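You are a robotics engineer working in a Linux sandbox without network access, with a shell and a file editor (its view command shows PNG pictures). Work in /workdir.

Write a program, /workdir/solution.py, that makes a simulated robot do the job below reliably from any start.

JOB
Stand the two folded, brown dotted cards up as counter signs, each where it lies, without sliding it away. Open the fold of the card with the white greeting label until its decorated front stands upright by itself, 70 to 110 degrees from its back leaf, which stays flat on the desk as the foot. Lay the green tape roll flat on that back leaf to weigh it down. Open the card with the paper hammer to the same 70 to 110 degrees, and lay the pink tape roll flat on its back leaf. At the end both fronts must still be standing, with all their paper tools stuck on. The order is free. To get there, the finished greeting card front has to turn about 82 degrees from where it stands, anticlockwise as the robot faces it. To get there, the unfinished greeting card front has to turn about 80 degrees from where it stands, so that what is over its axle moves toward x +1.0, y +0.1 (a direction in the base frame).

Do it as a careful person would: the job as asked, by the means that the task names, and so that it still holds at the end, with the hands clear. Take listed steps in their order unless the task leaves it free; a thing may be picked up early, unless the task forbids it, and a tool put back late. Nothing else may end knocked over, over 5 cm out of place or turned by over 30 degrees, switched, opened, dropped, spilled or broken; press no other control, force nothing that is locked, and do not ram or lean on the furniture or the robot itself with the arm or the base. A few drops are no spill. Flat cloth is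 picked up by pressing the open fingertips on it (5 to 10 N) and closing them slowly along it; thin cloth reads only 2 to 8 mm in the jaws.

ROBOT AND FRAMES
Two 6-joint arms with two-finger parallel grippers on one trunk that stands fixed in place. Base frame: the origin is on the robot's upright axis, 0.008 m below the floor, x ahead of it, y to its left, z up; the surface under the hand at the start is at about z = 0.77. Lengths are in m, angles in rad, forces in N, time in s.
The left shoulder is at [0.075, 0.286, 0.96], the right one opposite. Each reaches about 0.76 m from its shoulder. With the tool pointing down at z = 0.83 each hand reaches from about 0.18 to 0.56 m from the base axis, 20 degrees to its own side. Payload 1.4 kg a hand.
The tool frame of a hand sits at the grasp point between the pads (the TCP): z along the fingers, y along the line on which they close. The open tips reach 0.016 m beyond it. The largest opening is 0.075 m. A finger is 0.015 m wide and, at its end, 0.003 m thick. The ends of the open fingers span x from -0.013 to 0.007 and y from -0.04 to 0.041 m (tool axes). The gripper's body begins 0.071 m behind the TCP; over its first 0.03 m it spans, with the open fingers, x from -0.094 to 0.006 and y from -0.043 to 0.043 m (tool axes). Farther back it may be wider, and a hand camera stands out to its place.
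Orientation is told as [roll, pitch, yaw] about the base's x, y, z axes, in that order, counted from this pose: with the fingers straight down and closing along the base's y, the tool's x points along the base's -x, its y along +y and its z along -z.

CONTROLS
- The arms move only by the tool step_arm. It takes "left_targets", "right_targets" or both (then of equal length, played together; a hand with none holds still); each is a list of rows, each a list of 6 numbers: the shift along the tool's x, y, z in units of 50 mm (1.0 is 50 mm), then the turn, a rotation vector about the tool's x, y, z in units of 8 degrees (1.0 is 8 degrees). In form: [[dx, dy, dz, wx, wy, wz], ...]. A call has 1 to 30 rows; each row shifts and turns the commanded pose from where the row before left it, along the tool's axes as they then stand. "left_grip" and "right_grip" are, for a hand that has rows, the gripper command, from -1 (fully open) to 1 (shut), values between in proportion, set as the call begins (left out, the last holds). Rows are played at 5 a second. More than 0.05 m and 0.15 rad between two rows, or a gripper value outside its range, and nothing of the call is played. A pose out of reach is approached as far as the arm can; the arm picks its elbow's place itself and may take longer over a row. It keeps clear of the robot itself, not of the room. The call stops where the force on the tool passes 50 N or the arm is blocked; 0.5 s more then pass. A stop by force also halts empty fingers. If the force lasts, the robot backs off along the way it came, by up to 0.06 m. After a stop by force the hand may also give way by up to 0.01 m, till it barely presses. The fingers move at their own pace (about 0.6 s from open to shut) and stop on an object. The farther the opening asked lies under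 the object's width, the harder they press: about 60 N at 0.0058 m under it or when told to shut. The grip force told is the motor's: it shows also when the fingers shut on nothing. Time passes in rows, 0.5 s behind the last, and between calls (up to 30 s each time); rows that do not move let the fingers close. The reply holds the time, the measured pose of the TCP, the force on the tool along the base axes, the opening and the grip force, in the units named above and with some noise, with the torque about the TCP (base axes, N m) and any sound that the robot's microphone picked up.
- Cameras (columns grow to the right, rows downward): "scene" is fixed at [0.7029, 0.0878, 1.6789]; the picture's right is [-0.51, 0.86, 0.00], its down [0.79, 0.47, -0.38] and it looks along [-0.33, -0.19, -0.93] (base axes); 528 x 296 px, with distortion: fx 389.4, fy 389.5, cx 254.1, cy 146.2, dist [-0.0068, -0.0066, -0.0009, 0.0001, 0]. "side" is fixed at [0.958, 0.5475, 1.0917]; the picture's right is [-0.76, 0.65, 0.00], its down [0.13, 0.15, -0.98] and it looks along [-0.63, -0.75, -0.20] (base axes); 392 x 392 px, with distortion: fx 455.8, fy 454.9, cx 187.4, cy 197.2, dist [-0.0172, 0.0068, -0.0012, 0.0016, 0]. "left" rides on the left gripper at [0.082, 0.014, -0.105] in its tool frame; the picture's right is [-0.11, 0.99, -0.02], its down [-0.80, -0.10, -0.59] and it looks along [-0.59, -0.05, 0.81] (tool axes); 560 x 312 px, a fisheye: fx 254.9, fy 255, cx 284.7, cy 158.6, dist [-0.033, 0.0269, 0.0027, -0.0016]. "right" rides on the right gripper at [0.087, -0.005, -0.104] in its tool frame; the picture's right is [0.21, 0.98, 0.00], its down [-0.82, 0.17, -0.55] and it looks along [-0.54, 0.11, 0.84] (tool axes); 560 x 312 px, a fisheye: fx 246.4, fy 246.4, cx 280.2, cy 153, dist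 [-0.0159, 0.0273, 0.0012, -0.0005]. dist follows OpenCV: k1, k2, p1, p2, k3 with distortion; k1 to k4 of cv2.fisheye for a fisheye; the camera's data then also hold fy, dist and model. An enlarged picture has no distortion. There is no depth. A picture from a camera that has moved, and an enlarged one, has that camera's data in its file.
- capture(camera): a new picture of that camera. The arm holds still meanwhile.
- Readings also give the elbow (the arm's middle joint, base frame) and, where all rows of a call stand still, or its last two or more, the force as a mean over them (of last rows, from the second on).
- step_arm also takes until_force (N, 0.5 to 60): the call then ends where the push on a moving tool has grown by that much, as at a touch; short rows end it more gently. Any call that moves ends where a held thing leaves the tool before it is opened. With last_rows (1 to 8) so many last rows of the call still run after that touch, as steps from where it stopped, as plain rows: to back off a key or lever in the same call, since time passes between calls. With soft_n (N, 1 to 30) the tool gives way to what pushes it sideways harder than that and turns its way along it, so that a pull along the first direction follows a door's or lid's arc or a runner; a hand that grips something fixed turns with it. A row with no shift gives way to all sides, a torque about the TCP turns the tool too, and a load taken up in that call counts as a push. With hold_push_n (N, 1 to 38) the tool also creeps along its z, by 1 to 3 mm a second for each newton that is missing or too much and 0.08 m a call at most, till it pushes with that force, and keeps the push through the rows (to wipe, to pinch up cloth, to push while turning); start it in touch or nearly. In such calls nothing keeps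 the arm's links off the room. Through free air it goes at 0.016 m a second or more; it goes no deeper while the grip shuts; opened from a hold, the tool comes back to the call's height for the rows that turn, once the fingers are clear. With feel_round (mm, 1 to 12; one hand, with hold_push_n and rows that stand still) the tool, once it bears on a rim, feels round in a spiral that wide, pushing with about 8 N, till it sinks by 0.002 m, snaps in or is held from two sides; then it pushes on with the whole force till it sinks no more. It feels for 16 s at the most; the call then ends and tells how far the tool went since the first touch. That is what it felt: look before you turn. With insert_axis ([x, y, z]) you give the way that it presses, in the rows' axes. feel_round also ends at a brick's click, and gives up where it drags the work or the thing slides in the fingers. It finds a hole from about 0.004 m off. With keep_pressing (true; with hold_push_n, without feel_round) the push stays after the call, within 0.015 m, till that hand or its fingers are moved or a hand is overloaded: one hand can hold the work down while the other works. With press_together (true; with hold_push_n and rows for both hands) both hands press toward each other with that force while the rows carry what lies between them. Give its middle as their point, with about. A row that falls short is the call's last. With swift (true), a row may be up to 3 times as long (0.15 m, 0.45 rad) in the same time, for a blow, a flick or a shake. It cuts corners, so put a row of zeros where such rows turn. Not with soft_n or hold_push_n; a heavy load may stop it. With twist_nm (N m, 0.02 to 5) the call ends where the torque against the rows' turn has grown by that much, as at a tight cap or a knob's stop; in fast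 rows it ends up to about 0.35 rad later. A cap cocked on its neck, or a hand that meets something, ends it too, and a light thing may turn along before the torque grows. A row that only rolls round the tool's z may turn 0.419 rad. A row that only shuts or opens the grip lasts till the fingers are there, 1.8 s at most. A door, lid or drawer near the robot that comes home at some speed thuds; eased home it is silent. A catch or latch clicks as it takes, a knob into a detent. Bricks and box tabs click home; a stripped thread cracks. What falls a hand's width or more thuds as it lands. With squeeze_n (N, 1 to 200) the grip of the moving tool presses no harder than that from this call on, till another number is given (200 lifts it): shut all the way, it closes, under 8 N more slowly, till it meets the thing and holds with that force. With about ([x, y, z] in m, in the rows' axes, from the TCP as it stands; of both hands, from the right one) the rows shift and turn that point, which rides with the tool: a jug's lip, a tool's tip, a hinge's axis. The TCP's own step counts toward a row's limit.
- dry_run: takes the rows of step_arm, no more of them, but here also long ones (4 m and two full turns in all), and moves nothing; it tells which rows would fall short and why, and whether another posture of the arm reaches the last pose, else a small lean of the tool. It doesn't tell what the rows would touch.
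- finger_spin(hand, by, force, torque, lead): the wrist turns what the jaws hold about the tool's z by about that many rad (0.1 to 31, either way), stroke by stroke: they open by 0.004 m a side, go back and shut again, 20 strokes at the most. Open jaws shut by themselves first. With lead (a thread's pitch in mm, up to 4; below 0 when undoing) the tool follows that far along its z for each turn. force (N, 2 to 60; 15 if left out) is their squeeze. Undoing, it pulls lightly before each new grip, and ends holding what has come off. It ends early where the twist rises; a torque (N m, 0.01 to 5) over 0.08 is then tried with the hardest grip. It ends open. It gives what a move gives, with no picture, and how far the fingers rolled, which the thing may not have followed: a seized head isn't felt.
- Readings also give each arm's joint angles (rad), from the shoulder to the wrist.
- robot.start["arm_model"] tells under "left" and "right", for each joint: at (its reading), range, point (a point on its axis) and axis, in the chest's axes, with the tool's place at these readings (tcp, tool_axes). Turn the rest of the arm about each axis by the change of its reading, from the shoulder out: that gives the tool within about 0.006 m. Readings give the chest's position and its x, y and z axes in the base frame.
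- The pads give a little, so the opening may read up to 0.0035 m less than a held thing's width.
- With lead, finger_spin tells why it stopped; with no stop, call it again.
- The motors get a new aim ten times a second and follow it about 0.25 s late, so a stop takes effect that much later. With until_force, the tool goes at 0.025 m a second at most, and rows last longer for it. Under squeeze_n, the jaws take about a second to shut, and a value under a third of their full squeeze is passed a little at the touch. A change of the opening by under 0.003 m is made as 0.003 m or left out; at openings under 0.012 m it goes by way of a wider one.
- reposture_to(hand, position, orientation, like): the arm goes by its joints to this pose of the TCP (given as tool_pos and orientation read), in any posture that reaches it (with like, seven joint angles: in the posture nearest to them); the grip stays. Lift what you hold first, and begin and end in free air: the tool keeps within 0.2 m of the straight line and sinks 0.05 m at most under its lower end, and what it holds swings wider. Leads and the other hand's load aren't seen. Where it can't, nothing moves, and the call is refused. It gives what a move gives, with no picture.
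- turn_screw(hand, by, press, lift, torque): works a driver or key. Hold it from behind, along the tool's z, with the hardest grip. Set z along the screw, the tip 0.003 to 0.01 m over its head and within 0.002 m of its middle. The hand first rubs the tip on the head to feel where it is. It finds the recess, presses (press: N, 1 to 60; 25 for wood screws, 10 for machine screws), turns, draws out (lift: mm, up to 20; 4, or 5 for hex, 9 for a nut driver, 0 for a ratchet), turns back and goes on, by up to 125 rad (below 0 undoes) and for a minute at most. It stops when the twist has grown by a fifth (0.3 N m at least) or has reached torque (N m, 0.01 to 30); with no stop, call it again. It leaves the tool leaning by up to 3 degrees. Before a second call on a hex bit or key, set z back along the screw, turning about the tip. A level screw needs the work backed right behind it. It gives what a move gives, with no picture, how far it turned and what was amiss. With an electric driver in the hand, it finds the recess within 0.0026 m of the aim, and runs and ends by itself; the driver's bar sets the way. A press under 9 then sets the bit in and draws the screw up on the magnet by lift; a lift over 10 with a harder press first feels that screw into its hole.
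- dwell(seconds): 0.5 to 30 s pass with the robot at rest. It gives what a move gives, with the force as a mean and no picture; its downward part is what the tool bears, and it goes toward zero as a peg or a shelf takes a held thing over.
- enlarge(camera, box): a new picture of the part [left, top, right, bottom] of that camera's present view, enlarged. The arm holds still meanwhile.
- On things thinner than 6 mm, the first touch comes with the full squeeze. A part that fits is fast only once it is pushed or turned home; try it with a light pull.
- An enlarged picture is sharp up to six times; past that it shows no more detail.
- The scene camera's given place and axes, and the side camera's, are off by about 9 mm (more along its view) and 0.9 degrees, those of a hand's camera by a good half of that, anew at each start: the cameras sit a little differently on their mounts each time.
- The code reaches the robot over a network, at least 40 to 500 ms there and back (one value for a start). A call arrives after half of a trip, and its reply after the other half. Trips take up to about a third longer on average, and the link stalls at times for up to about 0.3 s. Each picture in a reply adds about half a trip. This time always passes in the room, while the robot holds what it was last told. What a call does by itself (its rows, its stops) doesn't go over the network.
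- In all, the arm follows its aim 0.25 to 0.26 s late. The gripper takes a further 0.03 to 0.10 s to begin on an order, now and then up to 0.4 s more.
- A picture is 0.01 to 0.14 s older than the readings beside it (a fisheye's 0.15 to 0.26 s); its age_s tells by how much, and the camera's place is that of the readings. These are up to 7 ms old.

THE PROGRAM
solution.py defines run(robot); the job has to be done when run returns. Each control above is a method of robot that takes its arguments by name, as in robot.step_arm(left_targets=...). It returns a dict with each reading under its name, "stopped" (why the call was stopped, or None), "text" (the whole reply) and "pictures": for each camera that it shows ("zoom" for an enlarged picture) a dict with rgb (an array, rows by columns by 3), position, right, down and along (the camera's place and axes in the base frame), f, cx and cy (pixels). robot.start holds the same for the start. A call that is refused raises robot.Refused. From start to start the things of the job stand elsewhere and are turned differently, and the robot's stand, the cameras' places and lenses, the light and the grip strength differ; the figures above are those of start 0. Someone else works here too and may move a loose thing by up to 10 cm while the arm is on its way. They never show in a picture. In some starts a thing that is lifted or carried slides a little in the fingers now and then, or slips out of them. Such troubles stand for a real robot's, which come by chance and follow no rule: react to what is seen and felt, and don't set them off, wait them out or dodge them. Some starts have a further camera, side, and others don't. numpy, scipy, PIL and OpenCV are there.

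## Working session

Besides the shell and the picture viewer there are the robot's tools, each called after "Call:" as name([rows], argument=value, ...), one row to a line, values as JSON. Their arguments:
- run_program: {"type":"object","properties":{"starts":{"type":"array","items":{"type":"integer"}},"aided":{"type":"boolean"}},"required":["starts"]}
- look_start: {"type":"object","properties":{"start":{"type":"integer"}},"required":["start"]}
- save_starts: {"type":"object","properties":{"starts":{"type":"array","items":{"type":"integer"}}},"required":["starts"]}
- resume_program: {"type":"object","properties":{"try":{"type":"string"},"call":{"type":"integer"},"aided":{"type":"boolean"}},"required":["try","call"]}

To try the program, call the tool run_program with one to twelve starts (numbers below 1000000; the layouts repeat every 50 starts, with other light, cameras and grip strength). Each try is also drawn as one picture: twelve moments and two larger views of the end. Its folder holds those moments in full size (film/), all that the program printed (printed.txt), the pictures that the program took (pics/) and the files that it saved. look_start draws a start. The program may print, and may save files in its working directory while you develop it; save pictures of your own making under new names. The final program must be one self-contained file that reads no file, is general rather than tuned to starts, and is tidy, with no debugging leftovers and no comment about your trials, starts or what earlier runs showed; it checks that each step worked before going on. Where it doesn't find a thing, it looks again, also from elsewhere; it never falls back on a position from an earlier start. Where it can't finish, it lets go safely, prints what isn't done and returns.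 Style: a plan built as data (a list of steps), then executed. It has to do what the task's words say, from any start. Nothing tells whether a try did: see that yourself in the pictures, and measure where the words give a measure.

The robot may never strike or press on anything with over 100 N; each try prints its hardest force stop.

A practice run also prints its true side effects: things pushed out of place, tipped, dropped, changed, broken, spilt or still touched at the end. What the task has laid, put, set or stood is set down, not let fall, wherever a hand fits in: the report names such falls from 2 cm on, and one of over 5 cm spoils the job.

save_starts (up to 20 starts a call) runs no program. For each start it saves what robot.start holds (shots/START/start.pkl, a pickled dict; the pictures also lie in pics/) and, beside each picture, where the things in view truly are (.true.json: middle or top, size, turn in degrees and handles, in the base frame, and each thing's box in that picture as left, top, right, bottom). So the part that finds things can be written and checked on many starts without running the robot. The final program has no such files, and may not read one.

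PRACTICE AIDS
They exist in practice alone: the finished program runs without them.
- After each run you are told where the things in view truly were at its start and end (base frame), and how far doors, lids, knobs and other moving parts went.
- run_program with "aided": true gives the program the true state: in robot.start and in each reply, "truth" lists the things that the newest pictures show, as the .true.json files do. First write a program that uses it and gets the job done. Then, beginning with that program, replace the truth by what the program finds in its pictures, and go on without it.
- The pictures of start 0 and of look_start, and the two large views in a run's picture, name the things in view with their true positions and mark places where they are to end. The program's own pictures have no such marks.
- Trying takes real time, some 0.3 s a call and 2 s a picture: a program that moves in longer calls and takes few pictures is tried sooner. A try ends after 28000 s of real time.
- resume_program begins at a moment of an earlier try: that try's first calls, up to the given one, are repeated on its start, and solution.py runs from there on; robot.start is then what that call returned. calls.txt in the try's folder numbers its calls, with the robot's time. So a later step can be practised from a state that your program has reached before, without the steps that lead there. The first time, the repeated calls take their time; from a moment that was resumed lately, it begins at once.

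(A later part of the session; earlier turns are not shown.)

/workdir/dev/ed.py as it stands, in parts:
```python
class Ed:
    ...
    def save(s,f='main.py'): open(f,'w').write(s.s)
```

View /workdir/m.png

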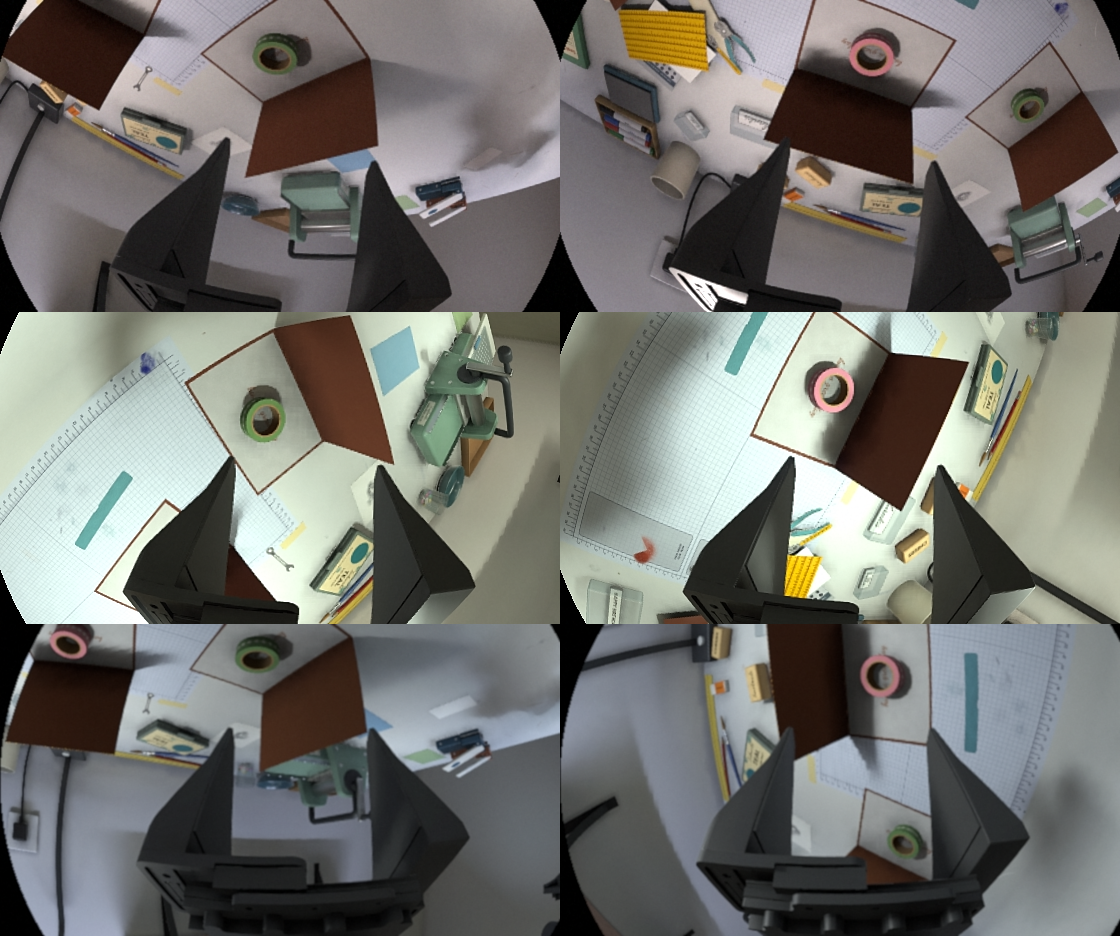

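View /workdir/m2.png

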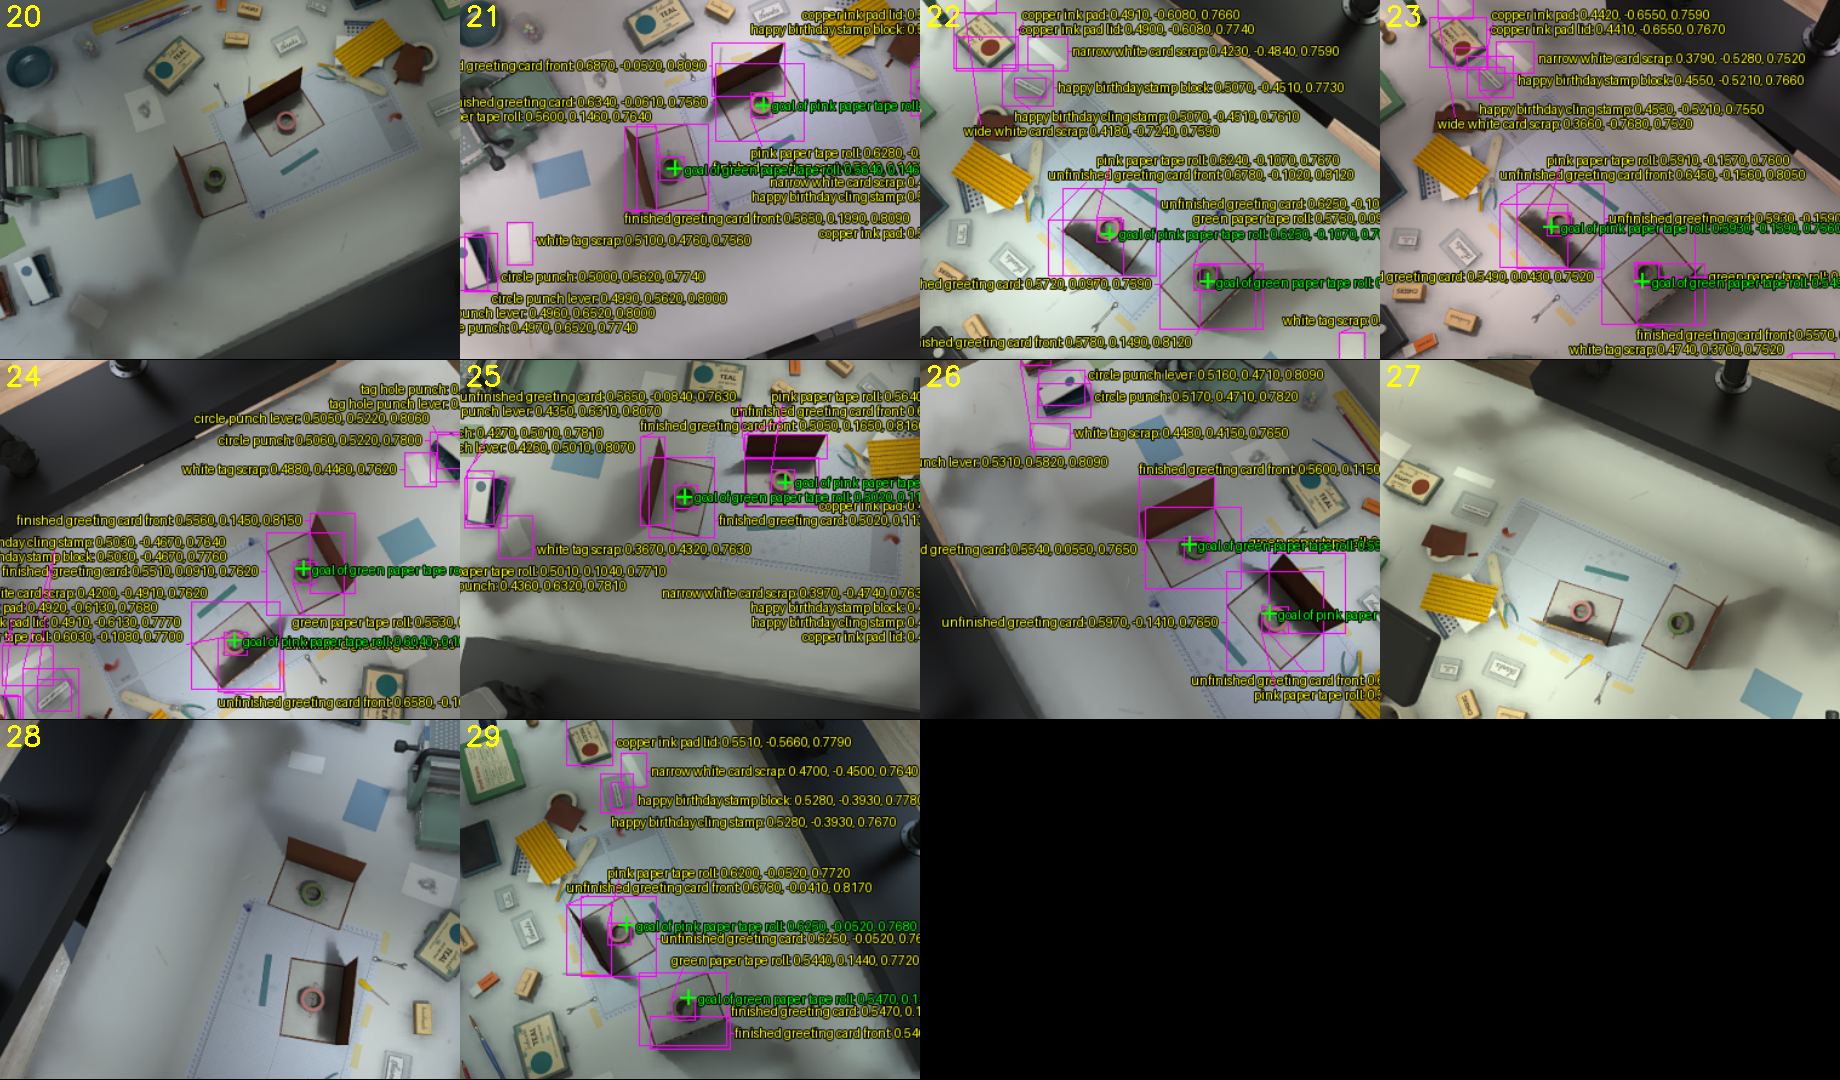

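```bash
cd /workdir && for s in 21 22; do awk '{printf "%s", ($4=="capture"?"C":".")}' runs/021_start$s/calls.txt; echo; done; python3 - <<'E'
import cv2,glob,numpy as np
f=sorted(glob.glob('runs/021_start21/pics/*right.png'))[1:]
ims=[]
for k,x in enumerate(f[14:26]):
    i=cv2.resize(cv2.imread(x),None,fx=.7,fy=.7,interpolation=cv2.INTER_AREA); cv2.putText(i,str(k+14),(5,20),0,.7,(0,255,255),2); ims.append(i)
cv2.imwrite('m.png',np.vstack([np.hstack(ims[i:i+4]) for i in (0,4,8)]))
E
```

```text
..C.C.C.C.C.C.C.CC.C.C..C.C...C.C.C.......C..C.......C.C..C.C.C.......C..C.......C.C.C.C.C......C.......C.C.C.C.C......C.......C.C.C.C.C..
..C.C.C.C.C.C.C.C.C.C.C...C.C.C.......C..C.......C.C..C.C.C.......C..C.......C.C.C.C.C......C.......C.C.C.C.C......C.......C.C.C.C.C.
```

View /workdir/m.png

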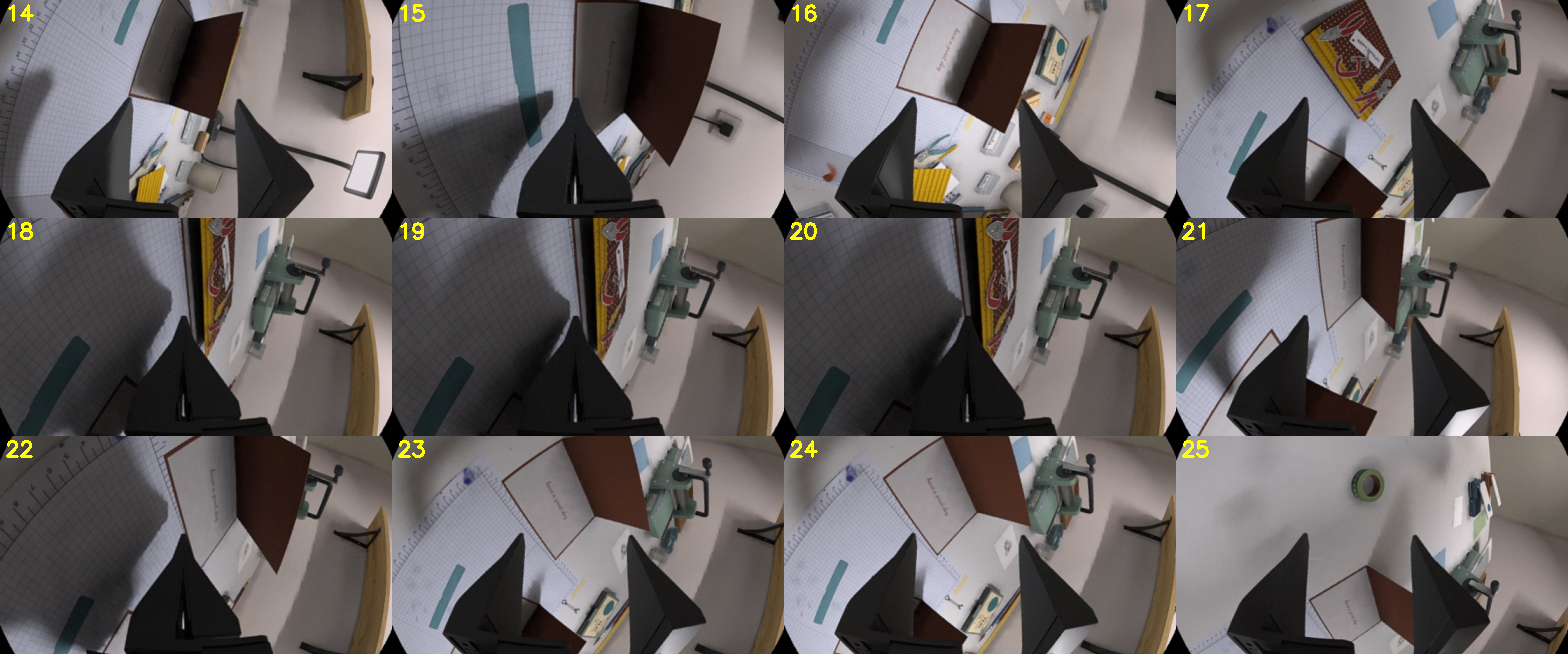

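Call:
run_program(starts=[30,31,32,33,34,35,36,37,38,39])

```text
start 30: the program ran to its end; ended at 292 s after 133 calls; force stops 0; side effects: none; picture: runs/022_start30/film.png
truly, at the start (base frame, m): finished greeting card front middle [0.549, 0.06, 0.773], turned to 7.8 degrees (shut 0.0, open 120.0); green paper tape roll middle [0.351, 0.205, 0.772], turned 177.0 degrees; finished greeting card middle [0.549, 0.06, 0.765], turned -8.0 degrees; unfinished greeting card front middle [0.595, -0.142, 0.775], turned to 10.0 degrees (shut 0.0, open 120.0); pink paper tape roll middle [0.358, -0.206, 0.772], turned -160.0 degrees; unfinished greeting card middle [0.595, -0.142, 0.765], turned -85.0 degrees; long-nosed paper pliers middle [0.497, 0.065, 0.774], turned -8.0 degrees; paper spirit level middle [0.5, -0.126, 0.765], turned -84.0 degrees; glued greeting label middle [0.545, 0.076, 0.771], turned 10.0 degrees; paper clamp middle [0.539, 0.047, 0.776], turned -8.0 degrees; grey paper spanner middle [0.571, -0.098, 0.78], turned -85.0 degrees; red paper screwdriver middle [0.585, -0.142, 0.778], turned -85.0 degrees; glued yellow paper screwdriver middle [0.586, 0.068, 0.772], turned -8.0 degrees; blue paper pliers middle [0.584, -0.191, 0.779], turned -85.0 degrees; paper hammer middle [0.591, -0.097, 0.776], turned -85.0 degrees; red paper pliers middle [0.599, 0.04, 0.776], turned -8.0 degrees
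truly, at the end (base frame, m): 
truly, parts that move: finished greeting card front turns from 0 (shut) to 120 (open) degrees: 7.8 at the start, 7.8 to 91 on the way, 90.8 at the end; unfinished greeting card front turns from 0 (shut) to 120 (open) degrees: 10 at the start, 10 to 93.5 on the way, 90.4 at the end; circle punch lever turns from 0 (shut) to 18 (open) degrees: -0 at the start, -0 to -0 on the way, -0 at the end; tag hole punch lever turns from 0 (shut) to 18 (open) degrees: -0 at the start, -0 to -0 on the way, -0 at the end

start 31: the program ran to its end; ended at 288 s after 134 calls; force stops 0; side effects: none; picture: runs/022_start31/film.png
truly, at the start (base frame, m): finished greeting card front middle [0.358, 0.357, 0.764], turned to 7.8 degrees (shut 0.0, open 120.0); green paper tape roll middle [0.281, 0.131, 0.763], turned 31.0 degrees; finished greeting card middle [0.359, 0.357, 0.756], turned 34.0 degrees; unfinished greeting card front middle [0.527, 0.237, 0.766], turned to 10.0 degrees (shut 0.0, open 120.0); pink paper tape roll middle [0.264, -0.037, 0.763], turned -52.0 degrees; unfinished greeting card middle [0.527, 0.237, 0.756], turned -43.0 degrees; long-nosed paper pliers middle [0.316, 0.326, 0.765], turned 34.0 degrees; glued greeting label middle [0.345, 0.366, 0.762], turned 52.0 degrees; paper clamp middle [0.36, 0.341, 0.767], turned 34.0 degrees; glued yellow paper screwdriver middle [0.381, 0.387, 0.763], turned 34.0 degrees; red paper pliers middle [0.409, 0.375, 0.767], turned 34.0 degrees; blue card panel middle [0.263, 0.567, 0.756], turned -56.0 degrees; grey paper spanner middle [0.48, 0.253, 0.77], turned -43.0 degrees; paper hammer middle [0.494, 0.268, 0.766], turned -43.0 degrees; paper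 spirit level middle [0.445, 0.185, 0.756], turned -42.0 degrees; red paper screwdriver middle [0.519, 0.23, 0.769], turned -43.0 degrees
truly, at the end (base frame, m): finished greeting card front middle [0.329, 0.401, 0.809], turned to 89.8 degrees (shut 0.0, open 120.0); green paper tape roll middle [0.36, 0.329, 0.764], turned 56.0 degrees; finished greeting card middle [0.359, 0.357, 0.756], turned 34.0 degrees; unfinished greeting card front middle [0.565, 0.278, 0.809], turned to 91.5 degrees (shut 0.0, open 120.0); pink paper tape roll middle [0.513, 0.222, 0.764], turned -82.0 degrees; unfinished greeting card middle [0.528, 0.239, 0.756], turned -43.0 degrees; paper clamp middle [0.322, 0.397, 0.823], turned 34.0 degrees; long-nosed paper pliers middle [0.285, 0.372, 0.811], turned 34.0 degrees; press crank middle [0.237, 0.706, 0.871], turned to 0.0 degrees (shut 0.0, open 360.0); red paper pliers middle [0.372, 0.431, 0.822], turned 34.0 degrees; glued yellow paper screwdriver middle [0.358, 0.421, 0.796], turned 34.0 degrees; glued greeting label middle [0.324, 0.398, 0.793], turned 34.0 degrees; blue card panel middle [0.263, 0.567, 0.756], turned -56.0 degrees; white tag scrap middle [0.068, 0.542, 0.756], turned -86.0 degrees; circle punch lever middle [0.049, 0.66, 0.8], turned to -0.0 degrees (shut 0.0, open 18.0); press roller middle [0.315, 0.767, 0.825], turned to 0.0 degrees (shut 0.0, open 360.0)
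truly, parts that move: finished greeting card front turns from 0 (shut) to 120 (open) degrees: 7.8 at the start, 7.5 to 90.2 on the way, 89.8 at the end; unfinished greeting card front turns from 0 (shut) to 120 (open) degrees: 10 at the start, 10 to 92.2 on the way, 91.5 at the end; press crank turns from 0 (shut) to 360 (open) degrees: 0 at the start, 0 to 0 on the way, 0 at the end; circle punch lever turns from 0 (shut) to 18 (open) degrees: -0 at the start, -0 to -0 on the way, -0 at the end; press roller turns from 0 (shut) to 360 (open) degrees: 0 at the start, 0 to 0 on the way, 0 at the end; copper ink pad lid turns from 0 (shut) to 178 (open) degrees: -0 at the start, -0 to -0 on the way, -0 at the end

start 32: the program ran to its end; ended at 337 s after 157 calls; force stops 0; side effects: none; picture: runs/022_start32/film.png
truly, at the start (base frame, m): finished greeting card front middle [0.576, 0.057, 0.767], turned to 7.8 degrees (shut 0.0, open 120.0); green paper tape roll middle [0.34, 0.136, 0.767], turned -172.0 degrees; finished greeting card middle [0.575, 0.056, 0.76], turned -11.0 degrees; unfinished greeting card front middle [0.611, -0.148, 0.77], turned to 10.0 degrees (shut 0.0, open 120.0); pink paper tape roll middle [0.397, -0.069, 0.767], turned 132.0 degrees; unfinished greeting card middle [0.61, -0.148, 0.76], turned -88.0 degrees; paper spirit level middle [0.516, -0.127, 0.76], turned -87.0 degrees; long-nosed paper pliers middle [0.523, 0.064, 0.769], turned -11.0 degrees; red paper screwdriver middle [0.601, -0.147, 0.773], turned -88.0 degrees; grey paper spanner middle [0.589, -0.103, 0.774], turned -88.0 degrees; paper clamp middle [0.565, 0.044, 0.771], turned -11.0 degrees; glued greeting label middle [0.572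, 0.073, 0.766], turned 7.0 degrees; blue paper pliers middle [0.598, -0.196, 0.773], turned -88.0 degrees; paper hammer middle [0.61, -0.103, 0.77], turned -88.0 degrees; glued yellow paper screwdriver middle [0.613, 0.062, 0.767], turned -11.0 degrees; happy birthday stamp block middle [0.467, -0.451, 0.774], turned -104.0 degrees
truly, at the end (base frame, m): finished greeting card front middle [0.586, 0.109, 0.812], turned to 90.6 degrees (shut 0.0, open 120.0); green paper tape roll middle [0.592, 0.046, 0.767], turned -165.0 degrees; finished greeting card middle [0.576, 0.056, 0.76], turned -11.0 degrees; unfinished greeting card front middle [0.666, -0.146, 0.813], turned to 91.2 degrees (shut 0.0, open 120.0); pink paper tape roll middle [0.611, -0.149, 0.768], turned 92.0 degrees; unfinished greeting card middle [0.612, -0.147, 0.76], turned -88.0 degrees; narrow white card scrap middle [0.392, -0.512, 0.76], turned -94.0 degrees; happy birthday stamp block middle [0.467, -0.451, 0.774], turned -104.0 degrees; copper ink pad lid middle [0.452, -0.639, 0.775], turned to -0.0 degrees (shut 0.0, open 178.0); happy birthday cling stamp middle [0.467, -0.451, 0.762], turned -104.0 degrees; copper ink pad middle [0.453, -0.64, 0.766], turned -97.0 degrees; circle punch lever middle [0.545, 0.468, 0.804], turned to -0.0 degrees (shut 0.0, open 18.0); wide white card scrap middle [0.375, -0.751, 0.76], turned -101.0 degrees; glue stick cap middle [0.469, -0.762, 0.835], turned -97.0 degrees; circle punch middle [0.546, 0.469, 0.777], turned -45.0 degrees; glue stick middle [0.469, -0.762, 0.799], turned -97.0 degrees
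truly, parts that move: finished greeting card front turns from 0 (shut) to 120 (open) degrees: 7.8 at the start, 7.7 to 91 on the way, 90.6 at the end; unfinished greeting card front turns from 0 (shut) to 120 (open) degrees: 10 at the start, 10 to 91.3 on the way, 91.2 at the end; circle punch lever turns from 0 (shut) to 18 (open) degrees: -0 at the start, -0 to -0 on the way, -0 at the end; copper ink pad lid turns from 0 (shut) to 178 (open) degrees: -0 at the start, -0 to -0 on the way, -0 at the end
weigh hammer card pink roll - stopped in row 7 (right hand): the held thing left the tool; the commanded pose is now the measured one
weigh hammer card pink roll - a thing is not where it was

start 33: the program ran to its end; ended at 347 s after 157 calls; force stops 0; side effects: none; picture: runs/022_start33/film.png
truly, at the start (base frame, m): finished greeting card front middle [0.546, 0.067, 0.766], turned to 7.8 degrees (shut 0.0, open 120.0); green paper tape roll middle [0.396, -0.083, 0.766], turned 35.0 degrees; finished greeting card middle [0.546, 0.067, 0.758], turned 1.0 degrees; unfinished greeting card front middle [0.623, -0.125, 0.768], turned to 10.0 degrees (shut 0.0, open 120.0); pink paper tape roll middle [0.23, -0.129, 0.766], turned -124.0 degrees; unfinished greeting card middle [0.622, -0.125, 0.759], turned -76.0 degrees; circle punch lever middle [0.449, 0.49, 0.802], turned to -0.0 degrees (shut 0.0, open 18.0); white tag scrap middle [0.396, 0.377, 0.758], turned -57.0 degrees; circle punch middle [0.45, 0.49, 0.776], turned -85.0 degrees; tag hole punch lever middle [0.441, 0.579, 0.802], turned to -0.0 degrees (shut 0.0, open 18.0); tag hole punch middle [0.442, 0.579, 0.776], turned -85.0 degrees; paper spirit level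 middle [0.526, -0.125, 0.759], turned -75.0 degrees; press crank middle [0.613, 0.357, 0.873], turned to 0.0 degrees (shut 0.0, open 360.0); long-nosed paper pliers middle [0.493, 0.064, 0.767], turned 1.0 degrees; grey paper spanner middle [0.592, -0.086, 0.773], turned -76.0 degrees; green card panel middle [0.559, 0.565, 0.758], turned -80.0 degrees
truly, at the end (base frame, m): finished greeting card front middle [0.542, 0.122, 0.811], turned to 93.4 degrees (shut 0.0, open 120.0); green paper tape roll middle [0.546, 0.062, 0.766], turned 61.0 degrees; finished greeting card middle [0.544, 0.066, 0.758], turned 2.0 degrees; unfinished greeting card front middle [0.678, -0.113, 0.811], turned to 92.7 degrees (shut 0.0, open 120.0); pink paper tape roll middle [0.604, -0.11, 0.766], turned 6.0 degrees; unfinished greeting card middle [0.624, -0.126, 0.759], turned -76.0 degrees; circle punch lever middle [0.449, 0.49, 0.802], turned to -0.0 degrees (shut 0.0, open 18.0); tag hole punch lever middle [0.441, 0.579, 0.802], turned to -0.0 degrees (shut 0.0, open 18.0); white tag scrap middle [0.396, 0.377, 0.758], turned -57.0 degrees; circle punch middle [0.45, 0.49, 0.776], turned -85.0 degrees; tag hole punch middle [0.442, 0.579, 0.776], turned -85.0 degrees; narrow white card scrap middle [0.484, -0.527, 0.758], turned -82.0 degrees; happy birthday stamp block middle [0.554, -0.467, 0.772], turned -83.0 degrees; happy birthday cling stamp middle [0.554, -0.467, 0.761], turned -83.0 degrees; green card panel middle [0.559, 0.565, 0.758], turned -80.0 degrees; press crank middle [0.613, 0.357, 0.873], turned to 0.0 degrees (shut 0.0, open 360.0)
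truly, parts that move: finished greeting card front turns from 0 (shut) to 120 (open) degrees: 7.8 at the start, 7.8 to 93.5 on the way, 93.4 at the end; unfinished greeting card front turns from 0 (shut) to 120 (open) degrees: 10 at the start, 10 to 92.9 on the way, 92.7 at the end; circle punch lever turns from 0 (shut) to 18 (open) degrees: -0 at the start, -0 to -0 on the way, -0 at the end; tag hole punch lever turns from 0 (shut) to 18 (open) degrees: -0 at the start, -0 to -0 on the way, -0 at the end; press crank turns from 0 (shut) to 360 (open) degrees: 0 at the start, 0 to 0 on the way, 0 at the end; copper ink pad lid turns from 0 (shut) to 178 (open) degrees: -0 at the start, -0 to -0 on the way, -0 at the end; press roller turns from 0 (shut) to 360 (open) degrees: 0 at the start, 0 to 0 on the way, 0 at the end; embossing folder flap turns from 0 (shut) to 125 (open) degrees: -0 at the start, -0 to -0 on the way, -0 at the end
weigh label card green roll - a thing is not where it was

start 34: the program ran to its end; ended at 282 s after 133 calls; force stops 0; side effects: none; picture: runs/022_start34/film.png
truly, at the start (base frame, m): 
truly, at the end (base frame, m): 
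truly, parts that move: finished greeting card front turns from 0 (shut) to 120 (open) degrees: 7.8 at the start, 7.8 to 91.3 on the way, 89 at the end; unfinished greeting card front turns from 0 (shut) to 120 (open) degrees: 10 at the start, 9.9 to 92.4 on the way, 92.4 at the end

start 35: the program ran to its end; ended at 304 s after 140 calls; force stops 0; side effects: none; picture: runs/022_start35/film.png
truly, at the start (base frame, m): finished greeting card front middle [0.52, 0.061, 0.769], turned to 7.8 degrees (shut 0.0, open 120.0); green paper tape roll middle [0.299, 0.21, 0.768], turned -6.0 degrees; finished greeting card middle [0.52, 0.06, 0.761], turned -7.0 degrees; unfinished greeting card front middle [0.567, -0.141, 0.771], turned to 10.0 degrees (shut 0.0, open 120.0); pink paper tape roll middle [0.241, -0.162, 0.768], turned 122.0 degrees; unfinished greeting card middle [0.567, -0.141, 0.761], turned -85.0 degrees; long-nosed paper pliers middle [0.467, 0.066, 0.77], turned -7.0 degrees; paper spirit level middle [0.472, -0.126, 0.761], turned -83.0 degrees; paper clamp middle [0.51, 0.048, 0.772], turned -7.0 degrees; glued greeting label middle [0.516, 0.077, 0.767], turned 10.0 degrees; grey paper spanner middle [0.543, -0.098, 0.776], turned -85.0 degrees; red paper screwdriver middle [0.557, -0.141, 0.774], turned -85.0 degrees; glued yellow paper screwdriver middle [0.557, 0.069, 0.768], turned -7.0 degrees; blue paper pliers middle [0.557, -0.19, 0.775], turned -85.0 degrees; paper hammer middle [0.563, -0.096, 0.772], turned -85.0 degrees; red paper pliers middle [0.57, 0.041, 0.772], turned -7.0 degrees
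truly, at the end (base frame, m): 
truly, parts that move: finished greeting card front turns from 0 (shut) to 120 (open) degrees: 7.8 at the start, 7.8 to 92.6 on the way, 92.6 at the end; unfinished greeting card front turns from 0 (shut) to 120 (open) degrees: 10 at the start, 10 to 94.4 on the way, 93.2 at the end; circle punch lever turns from 0 (shut) to 18 (open) degrees: -0 at the start, -0 to -0 on the way, -0 at the end; tag hole punch lever turns from 0 (shut) to 18 (open) degrees: -0 at the start, -0 to -0 on the way, -0 at the end
weigh hammer card pink roll - a thing is not where it was

start 36: the program ran to its end; ended at 250 s after 132 calls; force stops 0; side effects: none; picture: runs/022_start36/film.png
truly, at the start (base frame, m): finished greeting card front middle [0.563, 0.105, 0.766], turned to 7.8 degrees (shut 0.0, open 120.0); green paper tape roll middle [0.328, 0.001, 0.765], turned -148.0 degrees; finished greeting card middle [0.563, 0.105, 0.758], turned -4.0 degrees; unfinished greeting card front middle [0.623, -0.093, 0.768], turned to 10.0 degrees (shut 0.0, open 120.0); pink paper tape roll middle [0.364, -0.161, 0.765], turned 36.0 degrees; unfinished greeting card middle [0.622, -0.093, 0.758], turned -81.0 degrees; circle punch lever middle [0.505, 0.534, 0.802], turned to -0.0 degrees (shut 0.0, open 18.0); white tag scrap middle [0.503, 0.418, 0.758], turned -104.0 degrees; paper spirit level middle [0.526, -0.084, 0.758], turned -80.0 degrees; circle punch middle [0.506, 0.534, 0.776], turned -90.0 degrees; tag hole punch lever middle [0.505, 0.624, 0.802], turned to -0.0 degrees (shut 0.0, open 18.0); tag hole punch middle [0.506, 0.624, 0.776], turned -90.0 degrees; red paper screwdriver middle [0.613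, -0.094, 0.771], turned -81.0 degrees; grey paper spanner middle [0.596, -0.052, 0.773], turned -81.0 degrees; blue paper pliers middle [0.615, -0.143, 0.772], turned -81.0 degrees; press crank middle [0.65, 0.448, 0.873], turned to 0.0 degrees (shut 0.0, open 360.0)
truly, at the end (base frame, m): 
truly, parts that move: finished greeting card front turns from 0 (shut) to 120 (open) degrees: 7.8 at the start, 7.8 to 91.4 on the way, 91.3 at the end; unfinished greeting card front turns from 0 (shut) to 120 (open) degrees: 10 at the start, 9.9 to 92.8 on the way, 92.6 at the end; circle punch lever turns from 0 (shut) to 18 (open) degrees: -0 at the start, -0 to -0 on the way, -0 at the end; tag hole punch lever turns from 0 (shut) to 18 (open) degrees: -0 at the start, -0 to -0 on the way, -0 at the end; press crank turns from 0 (shut) to 360 (open) degrees: 0 at the start, 0 to 0 on the way, 0 at the end

start 37: the program ran to its end; ended at 282 s after 140 calls; force stops 0; side effects: none; picture: runs/022_start37/film.png
truly, at the start (base frame, m): finished greeting card front middle [0.549, 0.069, 0.776], turned to 7.8 degrees (shut 0.0, open 120.0); green paper tape roll middle [0.306, 0.075, 0.775], turned -85.0 degrees; finished greeting card middle [0.549, 0.068, 0.768], turned -6.0 degrees; unfinished greeting card front middle [0.601, -0.132, 0.778], turned to 10.0 degrees (shut 0.0, open 120.0); pink paper tape roll middle [0.367, -0.197, 0.775], turned -118.0 degrees; unfinished greeting card middle [0.6, -0.132, 0.768], turned -83.0 degrees; long-nosed paper pliers middle [0.496, 0.072, 0.777], turned -6.0 degrees; paper spirit level middle [0.505, -0.119, 0.768], turned -82.0 degrees; paper clamp middle [0.539, 0.055, 0.779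], turned -6.0 degrees; glued greeting label middle [0.544, 0.084, 0.774], turned 12.0 degrees; grey paper spanner middle [0.575, -0.089, 0.783], turned -83.0 degrees; red paper screwdriver middle [0.591, -0.132, 0.781], turned -83.0 degrees; glued yellow paper screwdriver middle [0.585, 0.077, 0.775], turned -6.0 degrees; blue paper pliers middle [0.591, -0.181, 0.782], turned -83.0 degrees; paper hammer middle [0.596, -0.087, 0.778], turned -83.0 degrees; red paper pliers middle [0.599, 0.05, 0.779], turned -6.0 degrees
truly, at the end (base frame, m): 
truly, parts that move: finished greeting card front turns from 0 (shut) to 120 (open) degrees: 7.8 at the start, 7.8 to 91 on the way, 90.8 at the end; unfinished greeting card front turns from 0 (shut) to 120 (open) degrees: 10 at the start, 10 to 94.5 on the way, 94.3 at the end; circle punch lever turns from 0 (shut) to 18 (open) degrees: -0 at the start, -0 to -0 on the way, -0 at the end; tag hole punch lever turns from 0 (shut) to 18 (open) degrees: -0 at the start, -0 to -0 on the way, -0 at the end
weigh label card green roll - a thing is not where it was

start 38: the program ran to its end; ended at 340 s after 137 calls; force stops 0; side effects: none; picture: runs/022_start38/film.png
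truly, at the start (base frame, m): finished greeting card front middle [0.572, 0.124, 0.773], turned to 7.8 degrees (shut 0.0, open 120.0); green paper tape roll middle [0.227, 0.074, 0.773], turned -158.0 degrees; finished greeting card middle [0.572, 0.124, 0.766], turned 2.0 degrees; unfinished greeting card front middle [0.652, -0.067, 0.775], turned to 10.0 degrees (shut 0.0, open 120.0); pink paper tape roll middle [0.286, -0.164, 0.773], turned -4.0 degrees; unfinished greeting card middle [0.651, -0.067, 0.766], turned -75.0 degrees; long-nosed paper pliers middle [0.519, 0.12, 0.774], turned 2.0 degrees; paper spirit level middle [0.555, -0.068, 0.766], turned -74.0 degrees; glued greeting label middle [0.565, 0.139, 0.772], turned 20.0 degrees; paper clamp middle [0.564, 0.11, 0.776], turned 2.0 degrees; glued yellow paper screwdriver middle [0.607, 0.138, 0.772], turned 2.0 degrees; white tag scrap middle [0.478, 0.408, 0.765], turned -123.0 degrees; red paper screwdriver middle [0.642, -0.068, 0.778], turned -75.0 degrees; grey paper spanner middle [0.621, -0.028, 0.78], turned -75.0 degrees; red paper pliers middle [0.624, 0.113, 0.776], turned 2.0 degrees; blue paper pliers middle [0.65, -0.117, 0.779], turned -75.0 degrees
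truly, at the end (base frame, m): finished greeting card front middle [0.571, 0.178, 0.818], turned to 92.9 degrees (shut 0.0, open 120.0); green paper tape roll middle [0.575, 0.115, 0.773], turned 116.0 degrees; finished greeting card middle [0.574, 0.123, 0.766], turned 3.0 degrees; unfinished greeting card front middle [0.708, -0.051, 0.818], turned to 93.0 degrees (shut 0.0, open 120.0); pink paper tape roll middle [0.656, -0.062, 0.773], turned -51.0 degrees; unfinished greeting card middle [0.654, -0.065, 0.766], turned -75.0 degrees; circle punch lever middle [0.468, 0.545, 0.81], turned to -0.0 degrees (shut 0.0, open 18.0); tag hole punch lever middle [0.458, 0.634, 0.81], turned to -0.0 degrees (shut 0.0, open 18.0); circle punch middle [0.469, 0.545, 0.783], turned -84.0 degrees; tag hole punch middle [0.459, 0.634, 0.783], turned -84.0 degrees; white tag scrap middle [0.478, 0.408, 0.765], turned -123.0 degrees; narrow white card scrap middle [0.52, -0.471, 0.765], turned -81.0 degrees; happy birthday stamp block middle [0.575, -0.433, 0.779], turned -98.0 degrees; happy birthday cling stamp middle [0.575, -0.433, 0.768], turned -98.0 degrees; press crank middle [0.631, 0.459, 0.881], turned to 0.0 degrees (shut 0.0, open 360.0); green card panel middle [0.576, 0.622, 0.765], turned -79.0 degrees
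truly, parts that move: finished greeting card front turns from 0 (shut) to 120 (open) degrees: 7.8 at the start, 7.8 to 94.1 on the way, 92.9 at the end; unfinished greeting card front turns from 0 (shut) to 120 (open) degrees: 10 at the start, 9.8 to 93.4 on the way, 93 at the end; circle punch lever turns from 0 (shut) to 18 (open) degrees: -0 at the start, -0 to -0 on the way, -0 at the end; tag hole punch lever turns from 0 (shut) to 18 (open) degrees: -0 at the start, -0 to -0 on the way, -0 at the end; press crank turns from 0 (shut) to 360 (open) degrees: 0 at the start, 0 to 0 on the way, 0 at the end

start 39: the program ran to its end; ended at 305 s after 140 calls; force stops 0; side effects: none; picture: runs/022_start39/film.png
truly, at the start (base frame, m): finished greeting card front middle [0.526, 0.094, 0.774], turned to 7.8 degrees (shut 0.0, open 120.0); green paper tape roll middle [0.299, 0.19, 0.773], turned 156.0 degrees; finished greeting card middle [0.526, 0.094, 0.766], turned 1.0 degrees; unfinished greeting card front middle [0.601, -0.099, 0.776], turned to 10.0 degrees (shut 0.0, open 120.0); pink paper tape roll middle [0.291, -0.026, 0.773], turned 87.0 degrees; unfinished greeting card middle [0.6, -0.099, 0.766], turned -77.0 degrees; long-nosed paper pliers middle [0.473, 0.092, 0.775], turned 1.0 degrees; paper spirit level middle [0.504, -0.097, 0.766], turned -75.0 degrees; glued greeting label middle [0.52, 0.109, 0.772], turned 18.0 degrees; paper clamp middle [0.518, 0.08, 0.777], turned 1.0 degrees; grey paper spanner middle [0.571, -0.06, 0.781], turned -77.0 degrees; red paper screwdriver middle [0.591, -0.1, 0.779], turned -77.0 degrees; glued yellow paper screwdriver middle [0.561, 0.107, 0.773], turned 1.0 degrees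; white tag scrap middle [0.35, 0.409, 0.766], turned -119.0 degrees; blue paper pliers middle [0.597, -0.149, 0.78], turned -77.0 degrees; red paper pliers middle [0.578, 0.081, 0.777], turned 1.0 degrees
truly, at the end (base frame, m): finished greeting card front middle [0.527, 0.146, 0.819], turned to 91.6 degrees (shut 0.0, open 120.0); green paper tape roll middle [0.529, 0.085, 0.774], turned 146.0 degrees; finished greeting card middle [0.528, 0.092, 0.766], turned 1.0 degrees; unfinished greeting card front middle [0.656, -0.085, 0.819], turned to 93.7 degrees (shut 0.0, open 120.0); pink paper tape roll middle [0.599, -0.098, 0.774], turned 35.0 degrees; unfinished greeting card middle [0.602, -0.098, 0.766], turned -77.0 degrees; circle punch lever middle [0.418, 0.488, 0.81], turned to -0.0 degrees (shut 0.0, open 18.0); white tag scrap middle [0.35, 0.409, 0.766], turned -119.0 degrees; tag hole punch lever middle [0.427, 0.607, 0.81], turned to -0.0 degrees (shut 0.0, open 18.0); circle punch middle [0.419, 0.489, 0.784], turned -62.0 degrees; tag hole punch middle [0.428, 0.607, 0.784], turned -85.0 degrees; narrow white card scrap middle [0.458, -0.499, 0.766], turned -82.0 degrees; happy birthday stamp block middle [0.52, -0.462, 0.78], turned -101.0 degrees; happy birthday cling stamp middle [0.52, -0.462, 0.768], turned -101.0 degrees; press crank middle [0.578, 0.527, 0.881], turned to 0.0 degrees (shut 0.0, open 360.0); copper ink pad lid middle [0.541, -0.612, 0.781], turned to -0.0 degrees (shut 0.0, open 178.0)
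truly, parts that move: finished greeting card front turns from 0 (shut) to 120 (open) degrees: 7.8 at the start, 7.8 to 91.8 on the way, 91.6 at the end; unfinished greeting card front turns from 0 (shut) to 120 (open) degrees: 10 at the start, 10 to 94.3 on the way, 93.7 at the end; circle punch lever turns from 0 (shut) to 18 (open) degrees: -0 at the start, -0 to -0 on the way, -0 at the end; tag hole punch lever turns from 0 (shut) to 18 (open) degrees: -0 at the start, -0 to -0 on the way, -0 at the end; press crank turns from 0 (shut) to 360 (open) degrees: 0 at the start, 0 to 0 on the way, 0 at the end; copper ink pad lid turns from 0 (shut) to 178 (open) degrees: -0 at the start, -0 to -0 on the way, -0 at the end
weigh label card green roll - a thing is not where it was
```

```bash
cd /workdir && cmp solution.py main.py; ls runs | grep 022; ls runs/022_start30 runs/022_start30/film; ls runs/022_start30/pics | tail -8; python3 -c "
from PIL import Image
print(Image.open('runs/022_start30/film.png').size)"; for s in 30 31 32 33 34 35 36 37 38 39; do echo == $s; cat runs/022_start$s/printed.txt; done
```

```text
022_start30
022_start31
022_start32
022_start33
022_start34
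022_start35
022_start36
022_start37
022_start38
022_start39
runs/022_start30:
calls.txt
film
film.png
pics
printed.txt
solution.py

runs/022_start30/film:
00_0s.png
01_21s.png
02_47s.png
03_69s.png
04_87s.png
05_106s.png
06_119s.png
07_145s.png
08_174s.png
09_209s.png
10_248s.png
11_292s.png
156_right.json
156_right.png
159_right.json
159_right.png
161_right.json
161_right.png
163_right.json
163_right.png
(1280, 1000)
== 30
== 31
== 32
weigh hammer card pink roll - stopped in row 7 (right hand): the held thing left the tool; the commanded pose is now the measured one
weigh hammer card pink roll - a thing is not where it was
== 33
weigh label card green roll - a thing is not where it was
== 34
== 35
weigh hammer card pink roll - a thing is not where it was
== 36
== 37
weigh label card green roll - a thing is not where it was
== 38
== 39
weigh label card green roll - a thing is not where it was
```

```bash
cd /workdir && python3 -c "
from PIL import Image, ImageDraw
for name, ss in (('A',(30,34,35)),('B',(36,37,32)),('C',(31,33))):
    M=Image.new('RGB',(1280,380*len(ss)))
    for i,s in enumerate(ss):
        im=Image.open(f'runs/022_start{s}/film.png').convert('RGB').crop((0,620,1280,1000))
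        ImageDraw.Draw(im).text((600,4),f'START {s}',fill=(255,0,0))
        M.paste(im,(0,380*i))
    M.save(f'/tmp/end022_{name}.png')
"; ls runs/022_start30/pics | sort -n | tail -6; cmp solution.py runs/022_start30/solution.py && echo same
```

```text
159_right.json
159_right.png
161_right.json
161_right.png
163_right.json
163_right.png
same
```

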